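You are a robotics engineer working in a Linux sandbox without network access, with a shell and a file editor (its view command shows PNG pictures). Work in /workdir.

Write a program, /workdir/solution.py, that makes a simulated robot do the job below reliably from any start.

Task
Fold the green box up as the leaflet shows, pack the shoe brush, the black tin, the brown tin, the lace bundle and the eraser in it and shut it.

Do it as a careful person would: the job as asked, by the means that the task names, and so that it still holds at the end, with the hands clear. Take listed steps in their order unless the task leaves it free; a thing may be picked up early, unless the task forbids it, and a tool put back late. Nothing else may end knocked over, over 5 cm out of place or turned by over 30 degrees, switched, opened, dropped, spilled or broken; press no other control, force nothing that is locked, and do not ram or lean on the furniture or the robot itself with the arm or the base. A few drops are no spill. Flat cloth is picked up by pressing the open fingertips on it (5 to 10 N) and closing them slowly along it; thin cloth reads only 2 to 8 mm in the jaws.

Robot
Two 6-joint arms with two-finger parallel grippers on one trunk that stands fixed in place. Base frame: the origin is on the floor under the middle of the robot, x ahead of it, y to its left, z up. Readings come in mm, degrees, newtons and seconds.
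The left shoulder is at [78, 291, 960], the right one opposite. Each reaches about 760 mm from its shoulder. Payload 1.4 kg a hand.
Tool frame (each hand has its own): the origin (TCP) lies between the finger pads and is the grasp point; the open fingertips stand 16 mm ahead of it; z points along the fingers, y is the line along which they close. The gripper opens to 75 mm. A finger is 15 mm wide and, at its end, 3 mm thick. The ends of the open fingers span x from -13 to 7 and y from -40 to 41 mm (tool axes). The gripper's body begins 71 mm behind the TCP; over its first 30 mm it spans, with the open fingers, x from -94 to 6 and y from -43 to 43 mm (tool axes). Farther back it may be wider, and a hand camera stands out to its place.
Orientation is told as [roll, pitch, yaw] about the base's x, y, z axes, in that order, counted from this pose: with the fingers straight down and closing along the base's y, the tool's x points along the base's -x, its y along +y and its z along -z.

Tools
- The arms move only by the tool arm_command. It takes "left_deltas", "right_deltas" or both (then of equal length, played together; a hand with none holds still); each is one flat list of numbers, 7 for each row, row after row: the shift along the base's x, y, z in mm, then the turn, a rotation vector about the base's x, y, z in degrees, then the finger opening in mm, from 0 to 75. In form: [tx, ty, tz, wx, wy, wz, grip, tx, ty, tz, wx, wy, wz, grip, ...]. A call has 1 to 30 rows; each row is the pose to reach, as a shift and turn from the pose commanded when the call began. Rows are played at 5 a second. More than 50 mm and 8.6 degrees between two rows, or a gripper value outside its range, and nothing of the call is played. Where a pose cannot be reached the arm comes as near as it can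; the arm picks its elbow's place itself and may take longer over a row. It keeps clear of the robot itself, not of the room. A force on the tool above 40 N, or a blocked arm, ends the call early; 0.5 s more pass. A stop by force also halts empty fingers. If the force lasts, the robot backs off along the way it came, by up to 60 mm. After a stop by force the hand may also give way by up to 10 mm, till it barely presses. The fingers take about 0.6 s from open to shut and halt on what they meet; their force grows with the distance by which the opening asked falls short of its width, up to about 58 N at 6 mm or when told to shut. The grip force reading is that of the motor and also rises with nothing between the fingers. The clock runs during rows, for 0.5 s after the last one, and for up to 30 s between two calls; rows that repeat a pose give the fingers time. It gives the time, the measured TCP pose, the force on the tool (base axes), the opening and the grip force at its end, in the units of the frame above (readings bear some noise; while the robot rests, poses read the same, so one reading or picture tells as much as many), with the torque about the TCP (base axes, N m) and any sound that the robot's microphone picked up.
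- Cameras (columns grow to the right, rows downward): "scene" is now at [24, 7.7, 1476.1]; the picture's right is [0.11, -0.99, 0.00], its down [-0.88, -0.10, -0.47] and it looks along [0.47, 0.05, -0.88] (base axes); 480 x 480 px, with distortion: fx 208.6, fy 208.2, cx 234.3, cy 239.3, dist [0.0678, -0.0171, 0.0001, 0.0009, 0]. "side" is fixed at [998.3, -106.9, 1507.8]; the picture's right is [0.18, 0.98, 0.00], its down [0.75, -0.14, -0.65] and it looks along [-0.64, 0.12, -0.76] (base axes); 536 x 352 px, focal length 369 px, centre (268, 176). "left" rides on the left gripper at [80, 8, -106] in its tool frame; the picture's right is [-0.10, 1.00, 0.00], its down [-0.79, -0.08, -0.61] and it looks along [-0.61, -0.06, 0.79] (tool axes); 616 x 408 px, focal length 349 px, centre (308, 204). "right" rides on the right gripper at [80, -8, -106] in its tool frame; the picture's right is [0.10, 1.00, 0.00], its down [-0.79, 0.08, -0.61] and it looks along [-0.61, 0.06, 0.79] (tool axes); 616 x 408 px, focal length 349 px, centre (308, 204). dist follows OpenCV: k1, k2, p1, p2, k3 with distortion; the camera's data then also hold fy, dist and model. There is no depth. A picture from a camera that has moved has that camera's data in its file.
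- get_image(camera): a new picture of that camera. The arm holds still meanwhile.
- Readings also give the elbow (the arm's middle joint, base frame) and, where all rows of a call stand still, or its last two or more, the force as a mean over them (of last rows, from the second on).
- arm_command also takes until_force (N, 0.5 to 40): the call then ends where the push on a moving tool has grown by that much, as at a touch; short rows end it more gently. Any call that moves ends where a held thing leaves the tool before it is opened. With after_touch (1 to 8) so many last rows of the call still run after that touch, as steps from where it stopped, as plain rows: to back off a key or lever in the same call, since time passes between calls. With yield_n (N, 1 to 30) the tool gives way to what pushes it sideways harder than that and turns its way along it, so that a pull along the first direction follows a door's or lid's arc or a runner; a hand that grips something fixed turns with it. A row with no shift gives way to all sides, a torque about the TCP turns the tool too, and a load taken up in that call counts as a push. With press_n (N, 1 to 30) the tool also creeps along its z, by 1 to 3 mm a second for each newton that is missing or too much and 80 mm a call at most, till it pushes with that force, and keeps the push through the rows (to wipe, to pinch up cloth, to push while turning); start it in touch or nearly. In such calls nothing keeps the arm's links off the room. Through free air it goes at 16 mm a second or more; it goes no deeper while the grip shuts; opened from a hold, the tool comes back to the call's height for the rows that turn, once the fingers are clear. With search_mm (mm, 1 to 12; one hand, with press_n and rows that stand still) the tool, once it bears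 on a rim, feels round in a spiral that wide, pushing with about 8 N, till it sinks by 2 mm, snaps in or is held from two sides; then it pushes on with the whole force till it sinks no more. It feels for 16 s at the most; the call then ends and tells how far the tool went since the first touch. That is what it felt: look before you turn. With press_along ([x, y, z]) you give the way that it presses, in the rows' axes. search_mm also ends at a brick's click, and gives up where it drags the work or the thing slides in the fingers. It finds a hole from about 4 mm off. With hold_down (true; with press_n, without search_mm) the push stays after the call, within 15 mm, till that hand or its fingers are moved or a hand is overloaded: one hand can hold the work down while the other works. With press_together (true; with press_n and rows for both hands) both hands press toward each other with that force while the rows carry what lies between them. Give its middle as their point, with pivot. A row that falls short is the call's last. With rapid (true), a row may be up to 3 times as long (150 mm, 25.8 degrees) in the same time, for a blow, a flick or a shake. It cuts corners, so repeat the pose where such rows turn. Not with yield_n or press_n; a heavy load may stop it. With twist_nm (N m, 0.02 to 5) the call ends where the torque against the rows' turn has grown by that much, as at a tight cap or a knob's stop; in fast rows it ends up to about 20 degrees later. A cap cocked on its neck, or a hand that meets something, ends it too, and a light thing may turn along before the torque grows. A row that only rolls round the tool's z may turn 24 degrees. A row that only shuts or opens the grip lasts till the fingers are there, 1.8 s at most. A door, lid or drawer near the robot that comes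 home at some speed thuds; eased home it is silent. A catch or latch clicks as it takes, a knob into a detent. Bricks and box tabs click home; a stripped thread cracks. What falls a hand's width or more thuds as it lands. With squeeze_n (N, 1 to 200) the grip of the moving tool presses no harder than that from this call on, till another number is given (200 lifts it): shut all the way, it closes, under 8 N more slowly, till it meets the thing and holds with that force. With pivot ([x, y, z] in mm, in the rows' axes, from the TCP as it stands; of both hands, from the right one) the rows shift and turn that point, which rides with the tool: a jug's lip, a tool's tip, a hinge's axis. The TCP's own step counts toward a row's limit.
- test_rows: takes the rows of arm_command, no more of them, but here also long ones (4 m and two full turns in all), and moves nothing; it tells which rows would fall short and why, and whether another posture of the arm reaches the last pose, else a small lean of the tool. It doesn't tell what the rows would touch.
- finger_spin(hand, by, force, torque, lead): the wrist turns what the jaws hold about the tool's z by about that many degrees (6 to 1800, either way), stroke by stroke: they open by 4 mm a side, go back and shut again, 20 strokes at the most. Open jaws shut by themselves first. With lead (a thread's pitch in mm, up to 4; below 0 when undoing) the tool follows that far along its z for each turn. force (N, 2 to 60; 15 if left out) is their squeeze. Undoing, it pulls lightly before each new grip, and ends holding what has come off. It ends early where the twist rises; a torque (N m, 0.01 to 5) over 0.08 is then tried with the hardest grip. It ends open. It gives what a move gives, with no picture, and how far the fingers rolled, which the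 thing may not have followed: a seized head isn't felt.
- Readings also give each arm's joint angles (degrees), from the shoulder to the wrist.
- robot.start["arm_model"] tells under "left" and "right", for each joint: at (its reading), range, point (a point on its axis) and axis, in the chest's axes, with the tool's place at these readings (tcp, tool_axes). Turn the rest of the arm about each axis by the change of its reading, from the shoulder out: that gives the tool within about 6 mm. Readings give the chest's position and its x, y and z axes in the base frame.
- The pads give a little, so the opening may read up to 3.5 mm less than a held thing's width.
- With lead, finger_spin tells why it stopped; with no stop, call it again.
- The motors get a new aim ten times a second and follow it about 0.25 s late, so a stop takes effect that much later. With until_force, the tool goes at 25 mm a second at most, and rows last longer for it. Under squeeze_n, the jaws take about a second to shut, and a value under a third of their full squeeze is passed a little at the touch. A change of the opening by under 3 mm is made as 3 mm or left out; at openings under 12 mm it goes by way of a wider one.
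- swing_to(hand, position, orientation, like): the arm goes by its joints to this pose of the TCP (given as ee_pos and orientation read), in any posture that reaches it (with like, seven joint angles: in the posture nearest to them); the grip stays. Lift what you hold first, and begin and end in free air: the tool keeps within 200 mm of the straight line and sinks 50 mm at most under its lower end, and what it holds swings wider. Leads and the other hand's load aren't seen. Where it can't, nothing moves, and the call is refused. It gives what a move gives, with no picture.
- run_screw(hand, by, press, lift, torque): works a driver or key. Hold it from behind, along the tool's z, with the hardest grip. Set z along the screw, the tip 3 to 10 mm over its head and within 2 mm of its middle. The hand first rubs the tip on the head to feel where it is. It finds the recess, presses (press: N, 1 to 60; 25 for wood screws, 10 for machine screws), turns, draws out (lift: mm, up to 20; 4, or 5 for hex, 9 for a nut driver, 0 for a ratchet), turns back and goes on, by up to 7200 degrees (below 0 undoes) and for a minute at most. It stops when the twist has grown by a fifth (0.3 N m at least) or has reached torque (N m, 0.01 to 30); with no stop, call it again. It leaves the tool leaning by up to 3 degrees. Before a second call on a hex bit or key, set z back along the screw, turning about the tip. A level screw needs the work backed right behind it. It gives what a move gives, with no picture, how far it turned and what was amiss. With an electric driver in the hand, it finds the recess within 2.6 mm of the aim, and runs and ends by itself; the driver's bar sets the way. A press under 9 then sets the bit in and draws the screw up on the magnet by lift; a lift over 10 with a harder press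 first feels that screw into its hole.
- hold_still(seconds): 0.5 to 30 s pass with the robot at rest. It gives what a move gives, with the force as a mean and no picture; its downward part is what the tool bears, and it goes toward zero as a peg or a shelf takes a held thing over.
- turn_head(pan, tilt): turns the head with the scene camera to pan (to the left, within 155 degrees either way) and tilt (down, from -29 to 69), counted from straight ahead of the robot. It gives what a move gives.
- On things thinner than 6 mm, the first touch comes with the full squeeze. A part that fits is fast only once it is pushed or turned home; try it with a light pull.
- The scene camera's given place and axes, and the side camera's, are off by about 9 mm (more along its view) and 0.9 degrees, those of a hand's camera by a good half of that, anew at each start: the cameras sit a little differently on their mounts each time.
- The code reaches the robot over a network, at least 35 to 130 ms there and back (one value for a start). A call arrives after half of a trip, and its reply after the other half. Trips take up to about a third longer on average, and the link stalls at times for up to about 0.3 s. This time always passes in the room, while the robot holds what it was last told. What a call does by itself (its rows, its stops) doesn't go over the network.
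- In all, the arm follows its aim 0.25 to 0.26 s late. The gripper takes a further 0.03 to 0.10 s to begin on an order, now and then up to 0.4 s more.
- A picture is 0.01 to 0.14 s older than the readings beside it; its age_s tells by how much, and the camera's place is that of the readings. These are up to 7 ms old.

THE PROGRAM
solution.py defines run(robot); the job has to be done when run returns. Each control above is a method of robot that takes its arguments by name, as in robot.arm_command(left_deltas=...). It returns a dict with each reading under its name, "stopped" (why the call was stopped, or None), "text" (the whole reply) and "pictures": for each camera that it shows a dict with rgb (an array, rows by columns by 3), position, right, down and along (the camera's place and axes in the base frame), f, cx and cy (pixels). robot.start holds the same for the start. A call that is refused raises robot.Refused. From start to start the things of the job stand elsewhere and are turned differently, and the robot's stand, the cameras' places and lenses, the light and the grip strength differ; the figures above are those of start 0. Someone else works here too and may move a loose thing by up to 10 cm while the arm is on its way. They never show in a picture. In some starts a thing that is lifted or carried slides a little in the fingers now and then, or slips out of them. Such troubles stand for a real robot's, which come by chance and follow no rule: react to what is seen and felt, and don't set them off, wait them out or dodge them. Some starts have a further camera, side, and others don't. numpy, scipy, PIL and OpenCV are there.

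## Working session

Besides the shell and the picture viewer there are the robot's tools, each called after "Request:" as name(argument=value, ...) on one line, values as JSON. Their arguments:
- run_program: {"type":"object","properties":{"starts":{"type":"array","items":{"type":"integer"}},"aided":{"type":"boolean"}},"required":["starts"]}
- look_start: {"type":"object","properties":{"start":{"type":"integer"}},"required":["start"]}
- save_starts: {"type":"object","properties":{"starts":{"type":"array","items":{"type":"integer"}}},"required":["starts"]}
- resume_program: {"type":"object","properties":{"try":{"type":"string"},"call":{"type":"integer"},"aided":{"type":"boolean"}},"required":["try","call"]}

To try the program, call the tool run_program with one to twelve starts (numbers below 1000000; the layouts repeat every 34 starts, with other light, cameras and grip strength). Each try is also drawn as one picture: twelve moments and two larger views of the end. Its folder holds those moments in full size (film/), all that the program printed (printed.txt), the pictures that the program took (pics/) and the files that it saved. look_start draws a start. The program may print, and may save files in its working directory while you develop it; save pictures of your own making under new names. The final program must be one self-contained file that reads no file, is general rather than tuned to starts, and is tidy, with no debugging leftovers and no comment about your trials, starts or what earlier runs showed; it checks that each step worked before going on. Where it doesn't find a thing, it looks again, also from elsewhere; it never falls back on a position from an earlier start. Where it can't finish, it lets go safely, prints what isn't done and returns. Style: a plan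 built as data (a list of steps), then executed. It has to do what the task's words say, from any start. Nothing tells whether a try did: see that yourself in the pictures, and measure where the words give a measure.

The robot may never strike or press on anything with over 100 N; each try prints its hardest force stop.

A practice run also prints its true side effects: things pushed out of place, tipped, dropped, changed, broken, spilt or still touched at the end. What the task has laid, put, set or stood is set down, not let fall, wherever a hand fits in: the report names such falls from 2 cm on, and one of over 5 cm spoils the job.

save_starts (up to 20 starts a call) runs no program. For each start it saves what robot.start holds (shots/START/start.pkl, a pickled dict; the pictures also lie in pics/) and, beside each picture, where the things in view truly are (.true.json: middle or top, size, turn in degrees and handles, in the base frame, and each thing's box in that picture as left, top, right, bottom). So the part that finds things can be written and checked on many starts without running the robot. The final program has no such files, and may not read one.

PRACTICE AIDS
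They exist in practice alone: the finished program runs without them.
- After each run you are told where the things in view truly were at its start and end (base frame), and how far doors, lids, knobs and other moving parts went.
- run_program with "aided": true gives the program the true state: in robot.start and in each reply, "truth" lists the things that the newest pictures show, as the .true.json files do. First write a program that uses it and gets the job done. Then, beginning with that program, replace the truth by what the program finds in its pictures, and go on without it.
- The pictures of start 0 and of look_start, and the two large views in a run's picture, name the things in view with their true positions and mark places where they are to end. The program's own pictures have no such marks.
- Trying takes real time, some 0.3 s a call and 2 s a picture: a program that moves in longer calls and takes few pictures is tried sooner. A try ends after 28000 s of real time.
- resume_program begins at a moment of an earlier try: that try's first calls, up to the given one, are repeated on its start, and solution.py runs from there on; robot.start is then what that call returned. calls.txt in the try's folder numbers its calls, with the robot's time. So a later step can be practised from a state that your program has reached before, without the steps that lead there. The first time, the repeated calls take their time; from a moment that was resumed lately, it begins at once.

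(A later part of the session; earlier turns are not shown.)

```bash
cd /workdir; ls; wc -l src/* tools/*.py; cat solution.py
```

```text
cal0.pkl
cal12.pkl
lay.pkl
pics
runs
shots
solution.py
src
start0
states
tools
v
   76 src/a_geometry.py
  128 src/b_arm.py
   78 src/c_box.py
  173 src/d_motion.py
  302 src/f_folding.py
  102 src/g_strokes.py
   60 tools/cal.py
   20 tools/cal1.py
   29 tools/cal2.py
   18 tools/cal3.py
   61 tools/dev.py
   47 tools/dev2.py
   34 tools/dev3.py
   55 tools/dv.py
   24 tools/fake.py
   62 tools/flat.py
   35 tools/geo.py
   31 tools/kin.py
   26 tools/kp.py
   33 tools/lay.py
   14 tools/map.py
   15 tools/mont.py
   23 tools/ops.py
   11 tools/sh.py
   69 tools/tmpl.py
   15 tools/top.py
   21 tools/why.py
 1562 total
import sys;sys.path.insert(0,'/workdir/tools')
from ops import *
def run(robot):
    B=D(robot,12);B.see()
    for n in('right front ear','left front ear','right back ear','left back ear'):
        try: ear(B,n)
        except Trouble as e: print(n,e)
```

```bash
cd /workdir; cat src/a_geometry.py src/b_arm.py src/c_box.py
```

```text
import functools
import itertools

import cv2
import numpy as np
from scipy.ndimage import map_coordinates
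from scipy.optimize import least_squares
from scipy.spatial.distance import cdist
from scipy.spatial.transform import Rotation

# Lengths are in mm, angles in degrees, forces in N and moments in N m.
X, Y, Z = np.eye(3)
TABLE = 740.0


class Trouble(Exception):
    """A step cannot be done as things stand."""


def sin(a):
    return np.sin(np.radians(a))


def cos(a):
    return np.cos(np.radians(a))


def atan2(y, x):
    return np.degrees(np.arctan2(y, x))


def wrap(a):
    return (a + 180) % 360 - 180


def norm(v):
    return np.linalg.norm(v, axis=-1)


def unit(v):
    v = np.asarray(v, float)
    return v / np.maximum(norm(v), 1e-9)[..., None]


def dot(a, b):
    return (a * b).sum(-1)


def rot(w):
    """Rotation matrices of rotation vectors."""
    return Rotation.from_rotvec(np.array(w, float), degrees=True).as_matrix()


def rotvec(R):
    return Rotation.from_matrix(R).as_rotvec(degrees=True)


def apply(R, v):
    return (R @ np.asarray(v, float)[..., None])[..., 0]


def spread(a, b, step):
    """From a to b, both included, in steps of at most this size."""
    return np.linspace(a, b, int(np.ceil(abs(b - a) / step)) + 1)


def attitude(fingers, camera):
    """The tool's axes with the fingers pointing one way and the camera's side turned toward another."""
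    z = unit(fingers)
    x = unit(camera - z * dot(z, np.asarray(camera, float))[..., None])
    return np.stack([x, np.cross(z, x), z], -1)


def leaning(lean, toward, roll):
    """Fingers down with the camera's side at azimuth roll, then tipped to point toward an azimuth."""
    return rot(lean * np.array([sin(toward), -cos(toward), 0])) @ attitude(-Z, np.array([cos(roll), sin(roll), 0]))
# ---------------------------------------------------------------- the arms

SOFTNESS = np.array([.716, .716, .716, 5.2, 5.2, 5.2])   # a joint's give, degrees per N m
FLEX = np.array([.05, .05, .03, .3, .3, .1])             # give that the motors do not read
PLAY = np.array([0, 0, 0, .15, .15, .3])
TIP = np.array([0, 0, 16.])
# Balls that cover the hand (x, y, z, radius); a finger's y counts from its pad.
FINGER_BALLS = np.array([[0, 1, 11, 6], [-3, 2, 0, 9], [-4, 4, -15, 11], [-23, 3, -15, 10], [-3, 10, -35, 12],
                         [-48, 5, -35, 12], [-3, 17, -57, 12], [-45, 16, -57, 15], [-85, 17, -57, 13]], float)
BODY_BALLS = np.array([[-12, 24, -86, 16], [-12, -24, -86, 16], [-78, 20, -86, 18], [-78, -20, -86, 18],
                       [-44, 0, -120, 29], [-44, 0, -155, 31], [88, 0, -120, 17], [55, 0, -118, 9], [22, 0, -118, 9]], float)
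RADII = np.r_[np.repeat(FINGER_BALLS[:, 3], 2), BODY_BALLS[:, 3], 29, 31, 31, 48, 41, 36, 36, 40, 55, 40, 40, 40]


def hand_balls(p, R, grip):
    grip = np.broadcast_to(grip, p.shape[:-1])[..., None, None]
    sides = np.tile([[1, 1, 1], [1, -1, 1]], (len(FINGER_BALLS), 1))
    fingers = (np.repeat(FINGER_BALLS[:, :3], 2, 0) + grip / 2 * Y) * sides
    return p[..., None, :] + np.concatenate([fingers, BODY_BALLS[:, :3] + 0 * grip], -2) @ np.swapaxes(R, -1, -2)


class Arm:
    """Kinematics of one arm in the angles azimuth, shoulder, elbow, wrist pitch, wrist swing and roll.

    The motors' readings differ from the true angles; `errors` holds the joints' offsets (0:6), the shift of
    the arm's foot (6:9), of its camera (9:12), the camera's turn (12:15), and extra flex and play (15:27).
    """

    def __init__(self, name, start):
        model, used = start["arm_model"][name], [0, 1, 3, 4, 5, 6]
        origin, axes = np.array(start["chest position"]), np.array(start["chest axes"])
        point, axis = np.array(model["point"])[used] @ axes + origin, np.array(model["axis"])[used] @ axes
        tcp, R = model["tcp"] @ axes + origin, rot(rotvec((model["tool_axes"] @ axes).T))
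        wrist = point[5] + R[:, 2] * dot(point[4] - point[5], R[:, 2])
        self.name = name
        self.foot = np.r_[point[0, :2], point[1, 2]]
        self.lengths = norm(np.diff([self.foot, *point[1:4], wrist], axis=0))
        self.wrist = (wrist - tcp) @ R
        now = self.angles(tcp, R)
        sign = np.sign(dot(self.chain(now)[3], axis))[:, None]
        spans = np.array(model["range"])[used] - np.array(model["at"])[used, None]
        self.low, self.high = np.sort(now[:, None] + sign * spans).T
        self.errors = np.zeros(27)

    def chain(self, a):
        """The tool's place and axes, and a point and the axis of each joint."""
        o = np.zeros_like(a[..., 0])
        out, across = np.stack([cos(a[..., 0]), sin(a[..., 0]), o], -1), np.stack([-sin(a[..., 0]), cos(a[..., 0]), o], -1)
        points, pitch = [self.foot + 0 * out, self.foot + self.lengths[0] * out], o
        for i in (1, 2, 3):
            pitch = pitch + a[..., i]
            link = cos(pitch)[..., None] * out - sin(pitch)[..., None] * Z
            points.append(points[-1] + self.lengths[i] * link)
        swing = sin(pitch)[..., None] * out + cos(pitch)[..., None] * Z
        z = cos(a[..., 4:5]) * link + sin(a[..., 4:5]) * across
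        side = cos(a[..., 4:5]) * across - sin(a[..., 4:5]) * link
        c, s = cos(a[..., 5:]), sin(a[..., 5:])
        R = np.stack([s * side - c * swing, c * side + s * swing, z], -1)
        return (points[4] - R @ self.wrist, R, np.stack(points + points[-1:], -2),
                np.stack([Z + 0 * out, across, across, across, swing, z], -2))

    def angles(self, p, R):
        """The angles for a pose of the tool, NaN where it is too far."""
        w, z = p + R @ self.wrist - self.foot, R[..., 2]
        azimuth = atan2(w[..., 1], w[..., 0])
        o = np.zeros_like(azimuth)
        out, across = np.stack([cos(azimuth), sin(azimuth), o], -1), np.stack([-sin(azimuth), cos(azimuth), o], -1)
        swing, pitch = np.degrees(np.arcsin(np.clip(dot(z, across), -1, 1))), atan2(-z[..., 2], dot(z, out))
        offset, upper, fore, link = self.lengths
        r, down = dot(w, out) - offset - link * cos(pitch), -w[..., 2] - link * sin(pitch)
        bend = (r * r + down * down - upper ** 2 - fore ** 2) / (2 * upper * fore)
        elbow = np.degrees(np.arccos(np.where(abs(bend) < 1, bend, np.nan)))
        shoulder = atan2(down, r) - atan2(fore * sin(elbow), upper + fore * cos(elbow))
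        along = cos(pitch)[..., None] * out - sin(pitch)[..., None] * Z
        side = cos(swing)[..., None] * across - sin(swing)[..., None] * along
        roll = atan2(dot(R[..., 1], np.cross(along, across)), dot(R[..., 1], side))
        return np.stack([azimuth, shoulder, elbow, wrap(pitch - shoulder - elbow), swing, roll], -1)

    def torques(self, a, wrench):
        """The joint torques with which the tool exerts a force and a moment about the TCP."""
        p, _, points, axes = self.chain(a)
        return dot(axes, np.cross((p[..., None, :] - points) / 1000, wrench[..., None, :3]) + wrench[..., None, 3:])

    def weight(self, a):
        """The torques of the arm's own weight."""
        p, R, points, axes = self.chain(a)
        masses = [(1.5, 1, points[..., 1:3, :].mean(-2)), (1., 2, points[..., 2:4, :].mean(-2)),
                  (.9, 3, points[..., 4, :]), (.7, 5, p + R @ np.array([-40, 0, -100.]))]
        return sum(dot(axes, np.cross(c[..., None, :] - points, -.0098 * m * Z)) * (np.arange(6) <= last)
                   for m, last, c in masses)

    def misreading(self, a, errors=None, weight=None):
        """The true angles less those that are read."""
        e, t = self.errors if errors is None else errors, self.weight(a) if weight is None else weight
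        return e[:6] + (FLEX + e[15:21]) * t + (PLAY + e[21:]) * np.tanh(10 * t)

    def solve(self, p, R):
        """The true angles that truly put the tool there."""
        return self.angles(p - self.errors[6:9], R)

    def pose(self, a):
        p, R = self.chain(a)[:2]
        return p + self.errors[6:9], R

    def aim(self, a, torques=0):
        """The angles to command for true angles while the joints push with these torques."""
        return a - self.misreading(a) + (SOFTNESS + FLEX) * torques

    def room(self, a):
        """Degrees left to the nearest end of a joint, or to the stretched elbow."""
        left = np.minimum(np.minimum(a - self.low, self.high - a).min(-1), a[..., 2] - 15)
        return np.nan_to_num(left, nan=-99)

    def slack(self, a, aim):
        """How many mm farther the command could lie off the arm before the arm counts as blocked."""
        return np.minimum(140 - norm(self.chain(aim)[0] - self.chain(a - self.misreading(a))[0]),
                          6 * (14.4 - abs(aim - a + self.misreading(a)).max(-1)))

    def balls(self, a, grip):
        """The middles of the balls that cover the hand and the arm; RADII go with them."""
        p, R, points, axes = self.chain(a)
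        shoulder, elbow, fore, wrist = (points[..., i, :] for i in (1, 2, 3, 4))
        link, swing = unit(wrist - fore), axes[..., 4, :]
        bow = np.cross(axes[..., 3, :], unit(elbow - fore))
        links = [wrist + 38 * swing, wrist + 73 * swing + 3 * link, wrist + 70 * swing - 22 * link, fore + 8 * link,
                 *(fore + (elbow - fore) * t + bow * b for t, b in ((.1, 15), (.3, 25), (.5, 30), (.7, 32), (.95, 25))),
                 *(elbow + (shoulder - elbow) * t for t in (.25, .5, .75))]
        return np.concatenate([hand_balls(p, R, grip), np.stack(links, -2)], -2) + self.errors[6:9]
# ---------------------------------------------------------------- the box

CARD = 3.0


def rectangle(u, v0, v1):
    return [(-u, v0), (u, v0), (u, v1), (-u, v1)]


def blank():
    """Each panel of the flat blank: its parent, the way out from its crease, the crease's distance, its outline.

    u runs from the base's middle to the right side, v to the lid.
    """
    tabs = [(-95.5, -203.3), (-73, -203.3), (-72, -206.3), (-41, -206.3), (-40, -203.3)]
    panels = {
        "base": (None, X, 0, rectangle(101.5, -91.5, 91.5)),
        "front": ("base", -Y, 91.5, rectangle(101.5, -144.5, -91.5)),
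        "top": ("front", -Y, 144.5, [(-98.3, -151.5), (98.3, -151.5), (101.5, -144.5), (-101.5, -144.5)]),
        "inner": ("top", -Y, 151.5, tabs + [(-u, v) for u, v in tabs[::-1]] + [(98.3, -151.5), (-98.3, -151.5)]),
        "back": ("base", Y, 91.5, rectangle(101.5, 91.5, 144.5)),
        "lid": ("back", Y, 144.5, rectangle(97, 144.5, 317.5)),
        "tuck": ("lid", Y, 317.5, [(-92, 317.5), (92, 317.5), (80, 362), (-80, 362)]),
    }
    ear = np.array([(104.5, 88), (152.3, 88), (152.3, 129), (143, 148), (104.5, 148)])
    wing = np.array([(97, 150), (106, 152.5), (113, 157), (124, 169), (132, 181.5), (141.7, 200), (141.7, 293.5),
                     (97, 310.5)])
    for side, s in (("left", -1), ("right", 1)):
        panels[side] = ("base", s * X, 101.5, np.array([(101.5, -88), (154.4, -88), (154.4, 88), (101.5, 88)]) * [s, 1])
        panels[side + " front ear"] = (side, -Y, 88, ear * [s, -1])
        panels[side + " back ear"] = (side, Y, 88, ear * [s, 1])
        panels[side + " wing"] = ("lid", s * X, 97, wing * [s, 1])
    return {name: (*p[:3], np.c_[p[3], np.zeros(len(p[3]))]) for name, p in panels.items()}


PANELS = blank()
EDGES = {name: np.concatenate([np.linspace(a, b, int(norm(b - a) / 40) + 1, endpoint=False)
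                               for a, b in zip(p[3], np.roll(p[3], -1, 0))]) for name, p in PANELS.items()}


class Box:
    """Where the box stands and how far each crease is folded."""

    def __init__(self, x, y, yaw, folds=()):
        self.x, self.y, self.yaw = x, y, yaw
        self.folds = {**dict.fromkeys(PANELS, 0.), **dict(folds)}
        self.R, self.origin = rot(yaw * Z), np.array([x, y, TABLE])
        self.frames = {None: (self.R, self.origin + CARD / 2 * Z)}
        for name, (parent, out, distance, _) in PANELS.items():
            R, t = self.frames[parent]
            turned = R @ rot(np.cross(out, Z) * self.folds[name])
            self.frames[name] = turned, t + (R - turned) @ out * distance

    def folded(self, folds):
        return Box(self.x, self.y, self.yaw, {**self.folds, **folds})

    def place(self, point):
        """A point given in u, v and the height over the table."""
        return self.origin + apply(self.R, point)

    def on(self, name, point):
        """Where a point of the flat blank is now; its third value counts inward from the card's middle."""
        R, t = self.frames[name]
        return t + apply(R, point)

    def rim(self):
        """Points along the edges of all panels."""
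        return np.concatenate([self.on(name, points) for name, points in EDGES.items()])

    def carried(self, points, places):
        """Where these points would be if the box stood at each of the places (x, y, yaw)."""
        turn = rot((places[:, 2:] - self.yaw) * Z)
        return (points - self.origin) @ turn.swapaxes(1, 2) + (places * [1, 1, 0] + TABLE * Z)[:, None]

    def blocks(self, without=()):
        """The panels as obstacles."""
        spans = {name: (p[3].min(0), p[3].max(0)) for name, p in PANELS.items() if name not in without}
        return [(self.on(name, (a + b) / 2), self.frames[name][0], (b - a + CARD * Z) / 2) for name, (a, b) in spans.items()]
```

```bash
cd /workdir; cat src/d_motion.py src/g_strokes.py
```

```text
# ---------------------------------------------------------------- moving

BEAM = (np.array([42, 0, 847.]), np.eye(3), np.array([122, 440, 48.]))   # the robot's own cross beam
COLUMN = (np.array([0, 0, 700.]), np.eye(3), np.array([85, 85, 100.]))
TABLETOP = (np.array([400, 0, TABLE - 500]), np.eye(3), np.array([900, 900, 500.]))
FINGERS = 2 * len(FINGER_BALLS)


def distances(points, blocks):
    """The distance from each point to the nearest block."""
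    middles, axes, halves = (np.array(part) for part in zip(*blocks))
    local = (points @ np.concatenate(axes, 1)).reshape(*points.shape[:-1], len(blocks), 3) - np.einsum("bi,bij->bj", middles, axes)
    return norm(np.maximum(abs(local) - halves, 0)).min(-1)


def gaps(balls, blocks):
    return distances(balls, blocks) - RADII[:balls.shape[-2]]


def between(balls, others):
    """The distance from each pose of one arm to the nearest of the other arm's poses."""
    b = others.reshape(-1, 3)
    nearest = [(cdist(part.reshape(-1, 3), b) - np.resize(RADII, len(b))).min(-1).reshape(len(part), len(RADII))
               for part in np.array_split(balls, len(balls) // 100 + 1)]
    return (np.concatenate(nearest) - RADII).min(-1)


def way(p, R, grip, force=(0, 0, 0), tip=TIP, moment=(0, 0, 0)):
    """A waypoint: the tool's point tip is at p and exerts a force and a moment there."""
    lever = R @ tip
    return p - lever, R, grip, np.r_[force, moment + np.cross(lever / 1000, force)]


class Hand(Arm):
    """An arm with what it was last told and what it last read."""

    def __init__(self, name, start):
        super().__init__(name, start)
        self.friction = np.array([.2, .5, .5, .45, .35, .3])   # how far a joint stays behind its command
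        self.grip, self.wrench, self.heading = start[name + "_grip_width"], np.zeros(6), np.zeros(6)
        self.note(start)
        self.let_be()

    def note(self, reply):
        R = Rotation.from_euler("xyz", reply[self.name + "_orientation"], degrees=True).as_matrix() * [-1, 1, -1]
        self.read = self.angles(np.array(reply[self.name + "_ee_pos"]), R)
        self.opening = reply[self.name + "_grip_width"]

    def let_be(self):
        """Take the pose that is read as the one commanded."""
        self.command, self.wrench, self.heading = self.read, np.zeros(6), np.zeros(6)
        self.target = self.actual()

    def actual(self):
        """The true angles now."""
        load = self.command - self.read
        load = (load - np.clip(load, -self.friction, self.friction)) / SOFTNESS
        return self.read + self.misreading(self.read) - FLEX * load

    def at(self, tip=TIP):
        p, R = self.pose(self.actual())
        return p + R @ tip

    def line(self, waypoints, step=30, turn=6.):
        """The rows (angles, opening, wrench) that lead straight through the waypoints."""
        rows, (p0, R0), grip0, wrench0 = [], self.pose(self.target), self.grip, self.wrench
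        for p, R, grip, wrench in waypoints:
            w = rotvec(R @ R0.T)
            n = int(max(norm(p - p0) / step, norm(w) / turn, norm((wrench - wrench0)[:3]) / 3.1) + 1)
            t = np.arange(1, n + 1)[:, None] / n
            rows += zip(self.solve(p0 + (p - p0) * t, rot(w * t) @ R0), grip0 + (grip - grip0) * t[:, 0],
                        wrench0 + (wrench - wrench0) * t)
            p0, R0, grip0, wrench0 = p, R, grip, wrench
        if min(self.room(row[0]) for row in rows) < -1:
            raise Trouble(f"the {self.name} hand cannot reach that")
        return rows

    def commands(self, rows):
        """The angles to command for these rows, with the joints' give and friction allowed for."""
        out = []
        for a, self.grip, self.wrench in rows:
            self.heading = np.clip(self.heading + (a - self.target) / .15, -1, 1)
            self.target = a
            aim = self.aim(a, self.torques(a, self.wrench)) + self.friction * self.heading
            out.append(np.r_[np.clip(aim, self.low + .3, self.high - .3), self.grip])
        return out


class Body:
    """Both arms, and the way to the robot."""

    def __init__(self, robot):
        self.robot, self.reply = robot, robot.start
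        self.hands = self.left, self.right = Hand("left", robot.start), Hand("right", robot.start)
        self.furniture = [BEAM]

    def other(self, hand):
        return self.right if hand is self.left else self.left

    def play(self, tracks, **options):
        """Play rows for one hand or both."""
        count = max(map(len, tracks.values()))
        commands = {h: np.array([np.r_[h.command, h.grip]] + h.commands(rows + rows[-1:] * (count - len(rows))))
                    for h, rows in tracks.items()}
        times = [0.]
        poses = [h.chain(c[:, :6])[:2] for h, c in commands.items()]
        sizes = np.max([np.maximum(norm(np.diff(p, axis=0)) / 46, norm(rotvec(R[1:] @ R[:-1].swapaxes(1, 2))) / 8)
                        for p, R in poses], 0)
        for i, size in enumerate(sizes):
            times += list(i + np.linspace(0, 1, int(size) + 2)[1:])
        commands = {h: np.stack([np.interp(times, range(len(c)), column) for column in c.T], 1) for h, c in commands.items()}
        for first in range(0, len(times) - 1, 30):
            deltas = {}
            for hand, c in commands.items():
                c = c[first:first + 31]
                p, R = hand.chain(c[:, :6])[:2]
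                deltas[hand.name + "_deltas"] = np.c_[p - p[0], rotvec(R @ R[0].T), np.clip(c[:, 6], 0, 75)][1:].ravel().tolist()
                hand.command = c[-1, :6]
            self.reply = self.robot.arm_command(**deltas, **options)
            for hand in self.hands:
                hand.note(self.reply)
            short = [line for line in self.reply["text"].split("\n") if "out of reach" in line]
            if self.reply["stopped"] or short:
                for hand in tracks:
                    hand.let_be()
                raise Trouble(f"a move was cut short: {self.reply['stopped'] or short[0]}")

    def move(self, ways, step=30, turn=6., rest=1, **options):
        """Move one hand or both straight through their waypoints."""
        tracks = {hand: hand.line(waypoints, step, turn) for hand, waypoints in ways.items()}
        self.play({hand: rows + rows[-1:] * rest for hand, rows in tracks.items()}, **options)

    def clearance(self, hand, a, grip, blocks, others=None):
        """How far an arm in these postures stays from the furniture, the table, the blocks and the other arm."""
        balls = hand.balls(a, grip)
        free = gaps(balls, self.furniture + [TABLETOP] + blocks).min(-1)
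        return free if others is None else np.minimum(free, between(balls, others) - 10)

    def travel(self, hand, goal, grip, blocks):
        """Go through free air to a posture, by the shortest of many detours that keeps clear of everything."""
        other, start = self.other(hand), hand.target
        others, width = other.balls(other.actual(), other.opening), max(grip, hand.opening)
        weights = np.array([1, 1, 1, .8, .7, .6])

        def raised(a, height):
            p, R = hand.pose(a)
            return hand.solve(p + height * Z, R)

        def through(stops):
            legs = [np.linspace(a, b, int(abs((b - a) * weights).max() / 3) + 2)[1:] for a, b in zip(stops, stops[1:])]
            return np.concatenate(legs)

        random = np.random.default_rng(0)
        ends = self.clearance(hand, np.array([start, goal]), width, blocks, others)
        routes = [[start, goal]] + [[start, raised(start, a), raised(goal, b), goal]
                                    for a, b in itertools.product((0, 40, 90, 160, 240), repeat=2)]
        detours = (start + goal) / 2 + random.normal(size=(120, 6)) * [35, 25, 25, 20, 20, 20] - [0, 15, 0, 0, 0, 0]
        routes += [[start, raised(start, random.uniform(0, 120)), a, raised(goal, random.uniform(0, 120)), goal] for a in detours]
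        routes = [np.array(r) for r in routes if hand.room(np.array(r)[1:]).min() > 0]
        best, best_margin = None, -8
        for route in sorted(routes, key=lambda r: abs(np.diff(r, axis=0) * weights).max(1).sum()):
            path = through(route)
            gone = np.arange(1, len(path) + 1)
            wanted = np.minimum(np.minimum(ends[0] + 3 * gone - 4, ends[1] + 3 * gone[::-1] - 4), 30)
            margin = (self.clearance(hand, path, width, blocks, others) - wanted).min()
            if margin > best_margin:
                best, best_margin = path, margin
            if margin >= 0:
                break
        if best is None:
            raise Trouble(f"no clear way for the {hand.name} hand")
        path = list(best[:-1][1::2]) + [goal, goal]
        self.play({hand: [(a, grip, np.zeros(6)) for a in path]})
# ---------------------------------------------------------------- the strokes


def family(name):
    """A panel, its parent and all that hangs on it."""
    names = [name]
    for other, panel in PANELS.items():
        if panel[0] in names:
            names.append(other)
    return names + [PANELS[name][0]]


def bent(box, name, angle, load=1):
    """The box with a panel pushed to an angle at the far edge; the creases on the way to that edge give a little."""
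    give = min(angle - box.folds[name], 15) * load
    more = {"front": {"top": .6, "inner": .5}}.get(name, {})
    return box.folded({name: angle, **{other: box.folds[other] + share * give for other, share in more.items()}})


def lifting(box, name, leaf, spot, flip, skew, stages):
    """A finger's pad pushes the edge of a flat panel and lifts it by friction.

    Each stage bends the crease farther, lets it spring back and so leaves the finger more room under the edge.
    """
    out, spot, grip = PANELS[leaf][1], np.array([*spot, -CARD / 2]), 50
    outward = box.R @ out
    R = attitude(-Z * cos(8) - outward * sin(8), flip * np.cross(Z, outward) * cos(skew) - outward * sin(skew))
    side = np.sign(dot(R[:, 1], outward))
    pad = (RIM + grip / 2 * Y) * [1, side, 1]
    end = np.array([6.5 * (skew > 0), side * grip / 2, 16])
    move = Move(family(name), .4 * skew, (spot[:2], flip, skew))
    move.add("near", box, box.on(leaf, spot) + 9 * outward + 35 * Z, R, grip, tip=end)
    for stage, (top, squeeze) in enumerate(stages):
        edge = box.on(leaf, spot)
        depth = min(edge[2] - TABLE, 12)
        down = -3 * Z * (depth < 12)
        for shift, force in ((9 * outward + 6 * Z, 0 * Z), (7 * outward, down), (0 * Z, down - squeeze * outward)):
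            move.add(f"meet {stage}", box, edge - depth * Z + shift, R, grip, force, end)

        def push(part, angle, load):
            now = bent(box, name, angle, load)
            axes, p = now.frames[leaf][0], now.on(leaf, spot)
            tip = end - depth * Z
            if axes[2, 2] < 0:
                p, tip = meeting(now, leaf, now.on(leaf, spot - depth * out), R, pad, axes[:, 2])
            force = folding_force(now, name, p, load * resistance(box, name, angle))
            force -= squeeze * np.interp(angle, [25, 65], [1, 0]) * unit(p - crease(now, name)[0] - dot(p - crease(now, name)[0], crease(now, name)[1]) * crease(now, name)[1])
            move.add(part, now, p, R, grip, force, tip)

        for angle in spread(box.folds[name], top, top / 12 + 3):
            push(f"lift {stage}", angle, 1)
        rest = .57 * top - 5 * (top < 100)
        for angle in spread(top, rest - 20 * (top > 100), 15)[1:]:
            push(f"ease {stage}", angle, max((angle - rest) / (top - rest), 0) * .8)
        box = box.folded({name: rest})
        p, R, grip, _ = move.ways[-1]
        move.add(f"ease {stage}", move.boxes[-1], p, R, grip, tip=0 * Z)
        move.add(f"ease {stage}", box, p + 10 * outward, R, grip, tip=0 * Z)
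    move.add("away", box, p + 15 * outward + 40 * Z, R, grip, tip=0 * Z)
    return move


def pushing(box, name, spot, first, last, top):
    """Shut fingers push a panel round its crease while the hand turns from one attitude to another, and go back."""
    spot, shut, rest, parent = np.array([*spot, -CARD / 2]), fingers(0), box.folds[name], PANELS[name][0]
    move = Move([name])

    def push(part, angle, load, off=0, up=0):
        give = np.interp(angle, [60, 130], [88, 80]) if "ear" in name and load else box.folds[parent]
        now = box.folded({name: angle, parent: give})
        R = rot(rotvec(last @ first.T) * np.interp(angle, [45, 130], [0, 1])) @ first
        normal = now.frames[name][0][:, 2]
        p, tip = meeting(now, name, now.on(name, spot), R, shut, normal)
        move.add(part, now, p - off * normal + up * Z, R, 0, folding_force(now, name, p, load * resistance(box, name, angle)), tip)
        move.contacts.append((angle, tip))

    push("near", rest, 0, 10, 45)
    push("push", rest, 0, 10)
    for angle in spread(rest, top, 14):
        push("push", angle, 1)
    for angle in spread(top, .57 * top, 20)[1:]:
        push("ease", angle, 0)
    push("ease", angle, 0, 8)
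    push("ease", angle, 0, 8, 45)
    return move


def ear_moves(box, name):
    """The fingertip has to meet an ear low down at first; higher up it would bend the side wall instead."""
    side, out = PANELS[name][:2]
    spot, moves = (PANELS[side][1][0] * 120, out[1] * 133), []

    def pose(lean, toward, camera):
        return leaning(lean, *(atan2(*box.folded({name: a}).frames[name][0][1::-1, 2]) for a in (toward, camera)))

    firsts = [(8, 20, 20), (20, 20, 55), (22, 10, 95), (28, 60, 20), (28, -30, 20), (32, 50, 60), (32, -20, 60)]
    lasts = [(0, 0, 100), (0, 0, 140), (15, 140, 100), (20, 60, 110), (20, 200, 110), (20, 0, 130), (20, 270, 130)]
    for first, last in itertools.product(firsts, lasts):
        move = pushing(box, name, spot, pose(*first), pose(*last), 146)
        move.note, move.cost = (first, last), max(16 - tip[2] for angle, tip in move.contacts[2:] if angle < 45) / 3
        moves.append(move)
    return moves
```

```bash
cd /workdir; cat src/f_folding.py
```

```text
# ---------------------------------------------------------------- folding with two hands

def rim():
    """Points along the edges of one finger whose pad lies at y = 0."""
    edges = [[(6.5, 2.3, 16), (6.5, 6, -2), (6.5, 13, -25), (6.5, 25, -52)], [(6.5, 0, 16), (6.5, 0, -52)],
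             [(-6, 2.3, 16), (-64, 6, -42), (-94, 25, -52)], [(-6, 0, 16), (-64, 0, -42), (-94, 0, -52)]]
    return np.concatenate([np.linspace(a, b, int(norm(np.subtract(b, a)) / 1.5)) for e in edges for a, b in zip(e, e[1:])])


RIM = rim()


def fingers(grip):
    return np.r_[RIM + grip / 2 * Y, (RIM + grip / 2 * Y) * [1, -1, 1]]


def lowest(R, points):
    """The middle of those points of the tool that would touch a table first."""
    height = points @ R[2]
    return points[height < height.min() + .3].mean(0)


PRESSES = np.array([leaning(lean, toward, roll) for lean in (0, 15, 28, 40)
                    for toward in range(0, 360, 30 if lean else 360) for roll in range(0, 360, 30)])
PRESS_TIPS = np.array([lowest(R, fingers(0)) for R in PRESSES])


def pressing(box, hold, force=(0, 0, 0), height=0):
    """The waypoint at which shut fingers press on a spot of the box, or hover over it."""
    spot, turn = hold
    return way(box.place(spot) + height * Z, PRESSES[turn], 0, force, PRESS_TIPS[turn])


def resistance(box, name, angle):
    """The moment with which a crease, at rest as in this box, resists being bent to an angle."""
    _, out, _, outline = PANELS[name]
    rest = max(box.folds[name], 0)
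    before = rest / .55 + 9
    yielding = np.interp(max(angle, before), [0, 20, 50, 65, 100, 130], [0, 1.7, 1.8, 1.6, 1.15, .95]) / 1000
    return np.ptp(outline @ np.cross(out, Z)) * yielding * np.clip((angle - rest) / (before - rest), 0, 1)


def crease(box, name):
    """A point on a panel's crease and the axis about which it folds."""
    _, out, distance, _ = PANELS[name]
    return box.on(name, out * distance), box.frames[name][0] @ np.cross(out, Z)


def folding_force(box, name, point, moment):
    """The least force at a point that has this moment about a crease."""
    origin, axis = crease(box, name)
    sweep = np.cross(axis, point - origin)
    return 1000 * moment * sweep / dot(sweep, sweep)


def meeting(box, name, p, R, points, heading):
    """The fingertip comes toward p along a heading: where it first touches the panel, and with which of its points."""
    axes, origin = box.frames[name]
    outline = PANELS[name][3]
    start = p + (points - points[points[:, 2] > 15.9].mean(0)) @ R.T
    sides = np.array([outline.min(0) - CARD / 2 * Z, outline.max(0) + CARD / 2 * Z])
    crossings = (sides[:, None] - (start - origin) @ axes) / (heading @ axes + 1e-9)
    enter, leave = crossings.min(0).max(1), crossings.max(0).min(1)
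    enter[enter > leave] = np.inf
    if enter.min() == np.inf:
        raise Trouble(f"the fingers would miss the {name}")
    first = enter < enter.min() + .4
    return start[first].mean(0) + enter.min() * heading, points[first].mean(0)


class Move:
    """One way to do a stroke: waypoints for a hand in named parts, the box at each, and the panels it may touch."""

    def __init__(self, touches, cost=0., note=""):
        self.touches, self.cost, self.note = touches, cost, note
        self.ways, self.boxes, self.parts, self.tips, self.contacts = [], [], {}, {}, []

    def add(self, part, box, p, R, grip, force=(0, 0, 0), tip=TIP, moment=(0, 0, 0)):
        self.ways.append(way(p, R, grip, force, tip, moment))
        self.boxes.append(box)
        self.parts.setdefault(part, []).append(self.ways[-1])
        self.tips[part] = tip

    def keys(self):
        """The waypoints that matter for planning: those that lie apart, and those with the greatest forces."""
        p, R, grip, wrench = (np.array(part) for part in zip(*self.ways))
        marks, kept = np.c_[p, 120 * R[:, :, 0], 120 * R[:, :, 2], 5 * wrench[:, :3]], [0]
        while (far := cdist(marks, marks[kept]).min(1)).max() > 22:
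            kept.append(far.argmax())
        kept = sorted({*kept, norm(wrench[:, :3]).argmax()})
        return p[kept], R[kept], grip[kept], wrench[kept], [self.boxes[i] for i in kept]

    def fit(self):
        """How much room the box leaves to the hand."""
        room = []
        for p, R, grip, _, box in zip(*self.keys):
            raised = [block for block in box.blocks(self.touches) if block[0][2] > TABLE + 5] + [BEAM]
            room += [gaps(hand_balls(p, R, grip), box.blocks() + [TABLETOP])[FINGERS:].min() + 5,
                     3 * distances(p + fingers(grip)[::3] @ R.T, raised[:-1] or [COLUMN]).min()]
        return min(room)

    def elsewhere(self, places):
        """The key waypoints if the box stood at each of these places (x, y, yaw)."""
        (p, R, grip, wrench, _), box = self.keys, self.boxes[0]
        turn = rot((places[:, 2:] - box.yaw) * Z)[:, None]
        return box.carried(p, places), turn @ R, grip, np.concatenate([apply(turn, wrench[:, :3]), apply(turn, wrench[:, 3:])], -1)


class Folder:
    """Chooses which hand works and how the other one holds the box down, and brings both there."""

    hold = None

    def rate(self, hand, move, places):
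        """How much room a move leaves to a hand's arm, in mm, with the box at each place; and the arm's postures."""
        p, R, grip, wrench = move.elsewhere(places)
        a = hand.solve(p, R)
        free = 3 * hand.room(a).min(1) - 999 * (abs(np.diff(a, axis=1)).max((1, 2)) > 100)
        good = free > 3
        if good.any():
            aim = hand.aim(a[good], hand.torques(a[good], wrench[good]))
            free[good] = np.min([3 * hand.room(a[good]), 3 * hand.room(aim), 3 * hand.slack(a[good], aim) + 8,
                                 gaps(hand.balls(a[good], grip), self.furniture).min(-1) - 5,
                                 gaps(hand.balls(aim, grip) - hand.errors[6:9], [BEAM]).min(-1) + 5], (0, 2))
        return np.minimum(free, min(move.fit, 30)) - move.cost, a

    def holds(self, hand, spots, force, boxes):
        """The ways to press with shut fingers on one of these spots of the box, wherever these boxes stand."""
        which, turn = np.divmod(np.arange(len(spots) * len(PRESSES)), len(PRESSES))
        free, swept = np.full(len(which), 30.), np.zeros((len(which), 0, len(RADII), 3))
        for _, group in itertools.groupby(boxes, lambda box: (box.x, box.y, box.yaw)):
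            group = list(group)
            raised = [b for box in group for b in box.blocks() if b[0][2] > TABLE + 4] + [BEAM]
            R, lever = PRESSES[turn], apply(PRESSES, PRESS_TIPS)[turn]
            p = group[0].place(spots)[which] - lever
            a = hand.solve(p, R)
            free = np.minimum(free, 3 * np.minimum(hand.room(a), hand.room(hand.solve(p + 30 * Z, R))))
            which, turn, free, swept, a, lever = (part[free > 8] for part in (which, turn, free, swept, a, lever))
            aim, plain = (hand.aim(a, hand.torques(a, np.c_[np.tile(f, (len(a), 1)), np.cross(lever / 1000, f)]))
                          for f in (force, force * Z))
            balls, aimed = hand.balls(a, 0.), hand.balls(aim, 0.) - hand.errors[6:9]
            free = np.min([free, gaps(balls, self.furniture).min(-1) - 5, gaps(aimed, [BEAM]).min(-1) + 5,
                           3 * hand.room(aim), 3 * hand.slack(a, np.array([aim, plain])).min(0), gaps(balls, raised).min(-1) + 5,
                           gaps(balls, [TABLETOP])[:, FINGERS:].min(-1)], 0)
            swept = np.concatenate([swept, np.stack([balls, aimed, hand.balls(plain, 0.)], 1)], 1)
            which, turn, free, swept, a = (part[free > 3] for part in (which, turn, free, swept, a))
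        return free - .01 * abs(a - hand.target).max(1, initial=0), swept, np.array(spots, float)[which], turn

    def choose(self, moves, place, spots=None, press=0):
        """With the box at a place: the best score, its hand and move, and with spots the other hand's hold."""
        places = np.array([place], float)
        rated = [(*self.rate(hand, move, places), hand, move) for move in moves for hand in self.hands]
        best, known = (0, None, None, None), {}
        for (score,), (a,), hand, move in sorted(rated, key=lambda r: -r[0][0])[:12]:
            if score <= best[0] + 1:
                break
            p, _, grip, wrench = move.elsewhere(places)
            boxes, swept, hold = [Box(*place, b.folds) for b in move.keys[4]], hand.balls(a, grip), None
            score = min(score, min(gaps(b, box.blocks())[-12:].min() for b, box in zip(swept, boxes)) - 5 - move.cost)
            if spots is not None:
                other, forces = self.other(hand), wrench[0, :, :3] * [1, 1, 0]
                if other not in known:
                    known[other] = self.holds(other, spots, -press * Z - .7 * forces[norm(forces).argmax()], boxes[::2])
                room, balls, spot, turn = known[other]
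                twist = abs(np.cross((p[0] - boxes[0].place(spot)[:, None]) / 1000, forces)[..., 2] + wrench[0, :, 5]).max(1)
                scores = np.minimum(np.minimum(room, 75 - 100 * twist) - move.cost, score + .001 * room)
                good = scores > best[0]
                if not good.any():
                    continue
                aimed = hand.balls(hand.aim(a, hand.torques(a, wrench[0])), grip)
                for k, these in enumerate((swept, aimed, aimed)):
                    good = scores > best[0]
                    scores[good] = np.minimum(scores[good], between(balls[good, k], these) - 10 - move.cost)
                score, hold = scores.max(), (spot[scores.argmax()], turn[scores.argmax()])
            if score > best[0]:
                best = score, hand, move, hold
        return best

    def space(self, boxes, places):
        """How far the box in these shapes stays from everything else, and within the table, at each place."""
        box = boxes[0]
        free = distances(box.carried(np.concatenate([b.rim() for b in boxes]), places), self.furniture + [COLUMN]).min(1)
        inward, edge = self.table_edge
        return np.minimum(free, places[:, :2] @ inward - edge - 70)

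    def places(self, box):
        """The places to which the box can be slid in a straight line."""
        here = np.array([box.x, box.y, box.yaw])
        grid = here + np.mgrid[-150:151:15, -210:211:15, -60:61:5].reshape(3, -1).T
        least = min(self.space([box], here[None])[0] - 1, 8)
        for share, needed in ((1, 12), (.5, least), (.25, least), (.75, least)):
            grid = grid[np.concatenate([self.space([box], here + share * (part - here)) for part in np.array_split(grid, 20)]) > needed]
        return grid

    def survey(self, moves, spots=None, press=0):
        """The best score with its place, among those to which the box can be slid."""
        box, random = self.box, np.random.default_rng(0)
        places = self.places(box)
        places = places[random.permutation(len(places))[:500]]
        effort = norm((places - [box.x, box.y, box.yaw]) * [1, 1, 3]) / 60
        room = self.space(moves[0].boxes[::6], places)
        bounds = np.min([np.max([self.rate(hand, move, places)[0] for move in moves for hand in self.hands], 0), 2 * room], 0) - effort
        best = 0, None
        for _ in range(40):
            i = bounds.argmax()
            if bounds[i] < best[0] + 2:
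                break
            score = min(self.choose(moves, places[i], spots, press)[0] - effort[i], bounds[i])
            best = max(best, (score, places[i]), key=lambda pair: pair[0])
            near = np.exp(-(norm((places - places[i]) * [1, 1, 3]) / 35) ** 2)
            bounds -= near * (bounds[i] - score + 1)
            bounds[i] = 0
        return best

    def park(self, hand):
        side = 1 if hand is self.left else -1
        self.travel(hand, np.array([side * 15, -100, 95, 85, 0, 0.]), hand.grip, self.box.blocks())

    def reach(self, hand, waypoint):
        """Go through free air to a waypoint; the other hand makes way where it has to."""
        goal = hand.solve(*waypoint[:2])
        try:
            self.travel(hand, goal, waypoint[2], self.box.blocks())
        except Trouble:
            if self.other(hand).wrench.any():
                raise
            self.park(self.other(hand))
            self.travel(hand, goal, waypoint[2], self.box.blocks())

    def begin(self, moves, spots=None, press=0):
        """Choose a move, bring its hand to the first waypoint and press the box down with the other hand."""
        score, hand, move, hold = self.choose(moves, (self.box.x, self.box.y, self.box.yaw), spots, press)
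        if hand is None:
            raise Trouble("the hands find no room to work")
        print("   plan", round(score, 1), hand.name, move.note, hold)
        self.reach(hand, move.ways[0])
        if hold:
            other = self.other(hand)
            self.travel(other, other.solve(*pressing(self.box, hold, height=30)[:2]), 0, self.box.blocks())
            self.press({other: hold}, press)
            self.hold = other, hold, press
        return hand, move

    def press(self, holds, force):
        self.move({hand: [pressing(self.box, hold, height=5)] for hand, hold in holds.items()}, step=12)
        self.move({hand: [pressing(self.box, hold, -f * Z) for f in (3, force)] for hand, hold in holds.items()}, step=3)

    def lift_off(self, holds):
        self.move({hand: [pressing(self.box, hold, height=h) for h in (0, 30)] for hand, hold in holds.items()}, step=12)

    def work(self, hand, waypoints, step=8, shift=0, rest=1):
        """Move a hand while the one that holds the box pushes back against it."""
        rows = hand.line([(p + shift, *more) for p, *more in waypoints], step)
        tracks = {hand: rows + rows[-1:] * rest}
        if self.hold:
            other, hold, press = self.hold
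            tracks[other] = [(other.target, 0, pressing(self.box, hold, -press * Z - wrench[:3] * [.7, .7, 0])[3])
                             for _, _, wrench in tracks[hand]]
        self.play(tracks)

    def unhold(self):
        (hand, hold, _), self.hold = self.hold, None
        self.lift_off({hand: hold})

    def slide(self, x, y, yaw):
        """Slide the box over the table with a fingertip of each hand."""
        box = self.box
        change = np.array([x - box.x, y - box.y, wrap(yaw - box.yaw)])
        count = int(max(norm(change[:2]) / 10, abs(change[2]) / 3)) + 2
        boxes = [Box(*([box.x, box.y, box.yaw] + change * t), box.folds) for t in np.linspace(0, 1, count)]
        spots = [(u, v, CARD) for u in (-60, 60) for v in (-55, 60)]
        spots += [(u, v, CARD) for u in (-60, 60) for v, name in ((-175, "front"), (120, "back"), (180, "back"), (250, "back"))
                  if box.folds[name] < 2]
        (room, balls, spot, turn), (room2, balls2, spot2, turn2) = (
            self.holds(hand, spots, -10 * Z + 4 * unit(change * [1, 1, 0]), [boxes[0], boxes[count // 2], boxes[-1]])
            for hand in self.hands)
        best = 3, None
        for i in np.random.default_rng(0).permutation(len(room))[:60 if len(room2) else 0]:
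            apart = np.min([between(balls2[:, k], balls[i, k]) for k in range(9)], 0)
            scores = np.minimum(np.minimum(room2, apart - 10), room[i]) * np.minimum(norm(spot2 - spot[i]) / 320, 1) ** 2
            if scores.max() > best[0]:
                best = scores.max(), {self.left: (spot[i], turn[i]), self.right: (spot2[scores.argmax()], turn2[scores.argmax()])}
        holds = best[1]
        if not holds:
            raise Trouble("the hands cannot slide the box there")
        for hand, hold in holds.items():
            self.reach(hand, pressing(box, hold, height=30))
        self.press(holds, 10)
        drags = {hand: 5 * unit(boxes[-1].place(hold[0]) - boxes[-2].place(hold[0])) for hand, hold in holds.items()}
        self.move({hand: [pressing(b, hold, -10 * Z + 5 * unit(b.place(hold[0]) - a.place(hold[0])))
                          for a, b in zip(boxes, boxes[1:])] for hand, hold in holds.items()}, step=12, rest=2)
        self.box = boxes[-1]
        for _ in range(4):
            lags = {hand: (self.box.place(spot) - hand.at(PRESS_TIPS[turn])) * [1, 1, 0] for hand, (spot, turn) in holds.items()}
            print("   lag", [(h[0], lag) for h, lag in zip(holds.values(), lags.values())])
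            if max(map(norm, lags.values())) < 4:
                break
            drags = {hand: drags[hand] + unit(lag) * min(.2 * norm(lag), 2) for hand, lag in lags.items()}
            self.move({hand: [pressing(self.box, hold, drags[hand] - 10 * Z)] for hand, hold in holds.items()}, rest=2)
        self.lift_off(holds)
```

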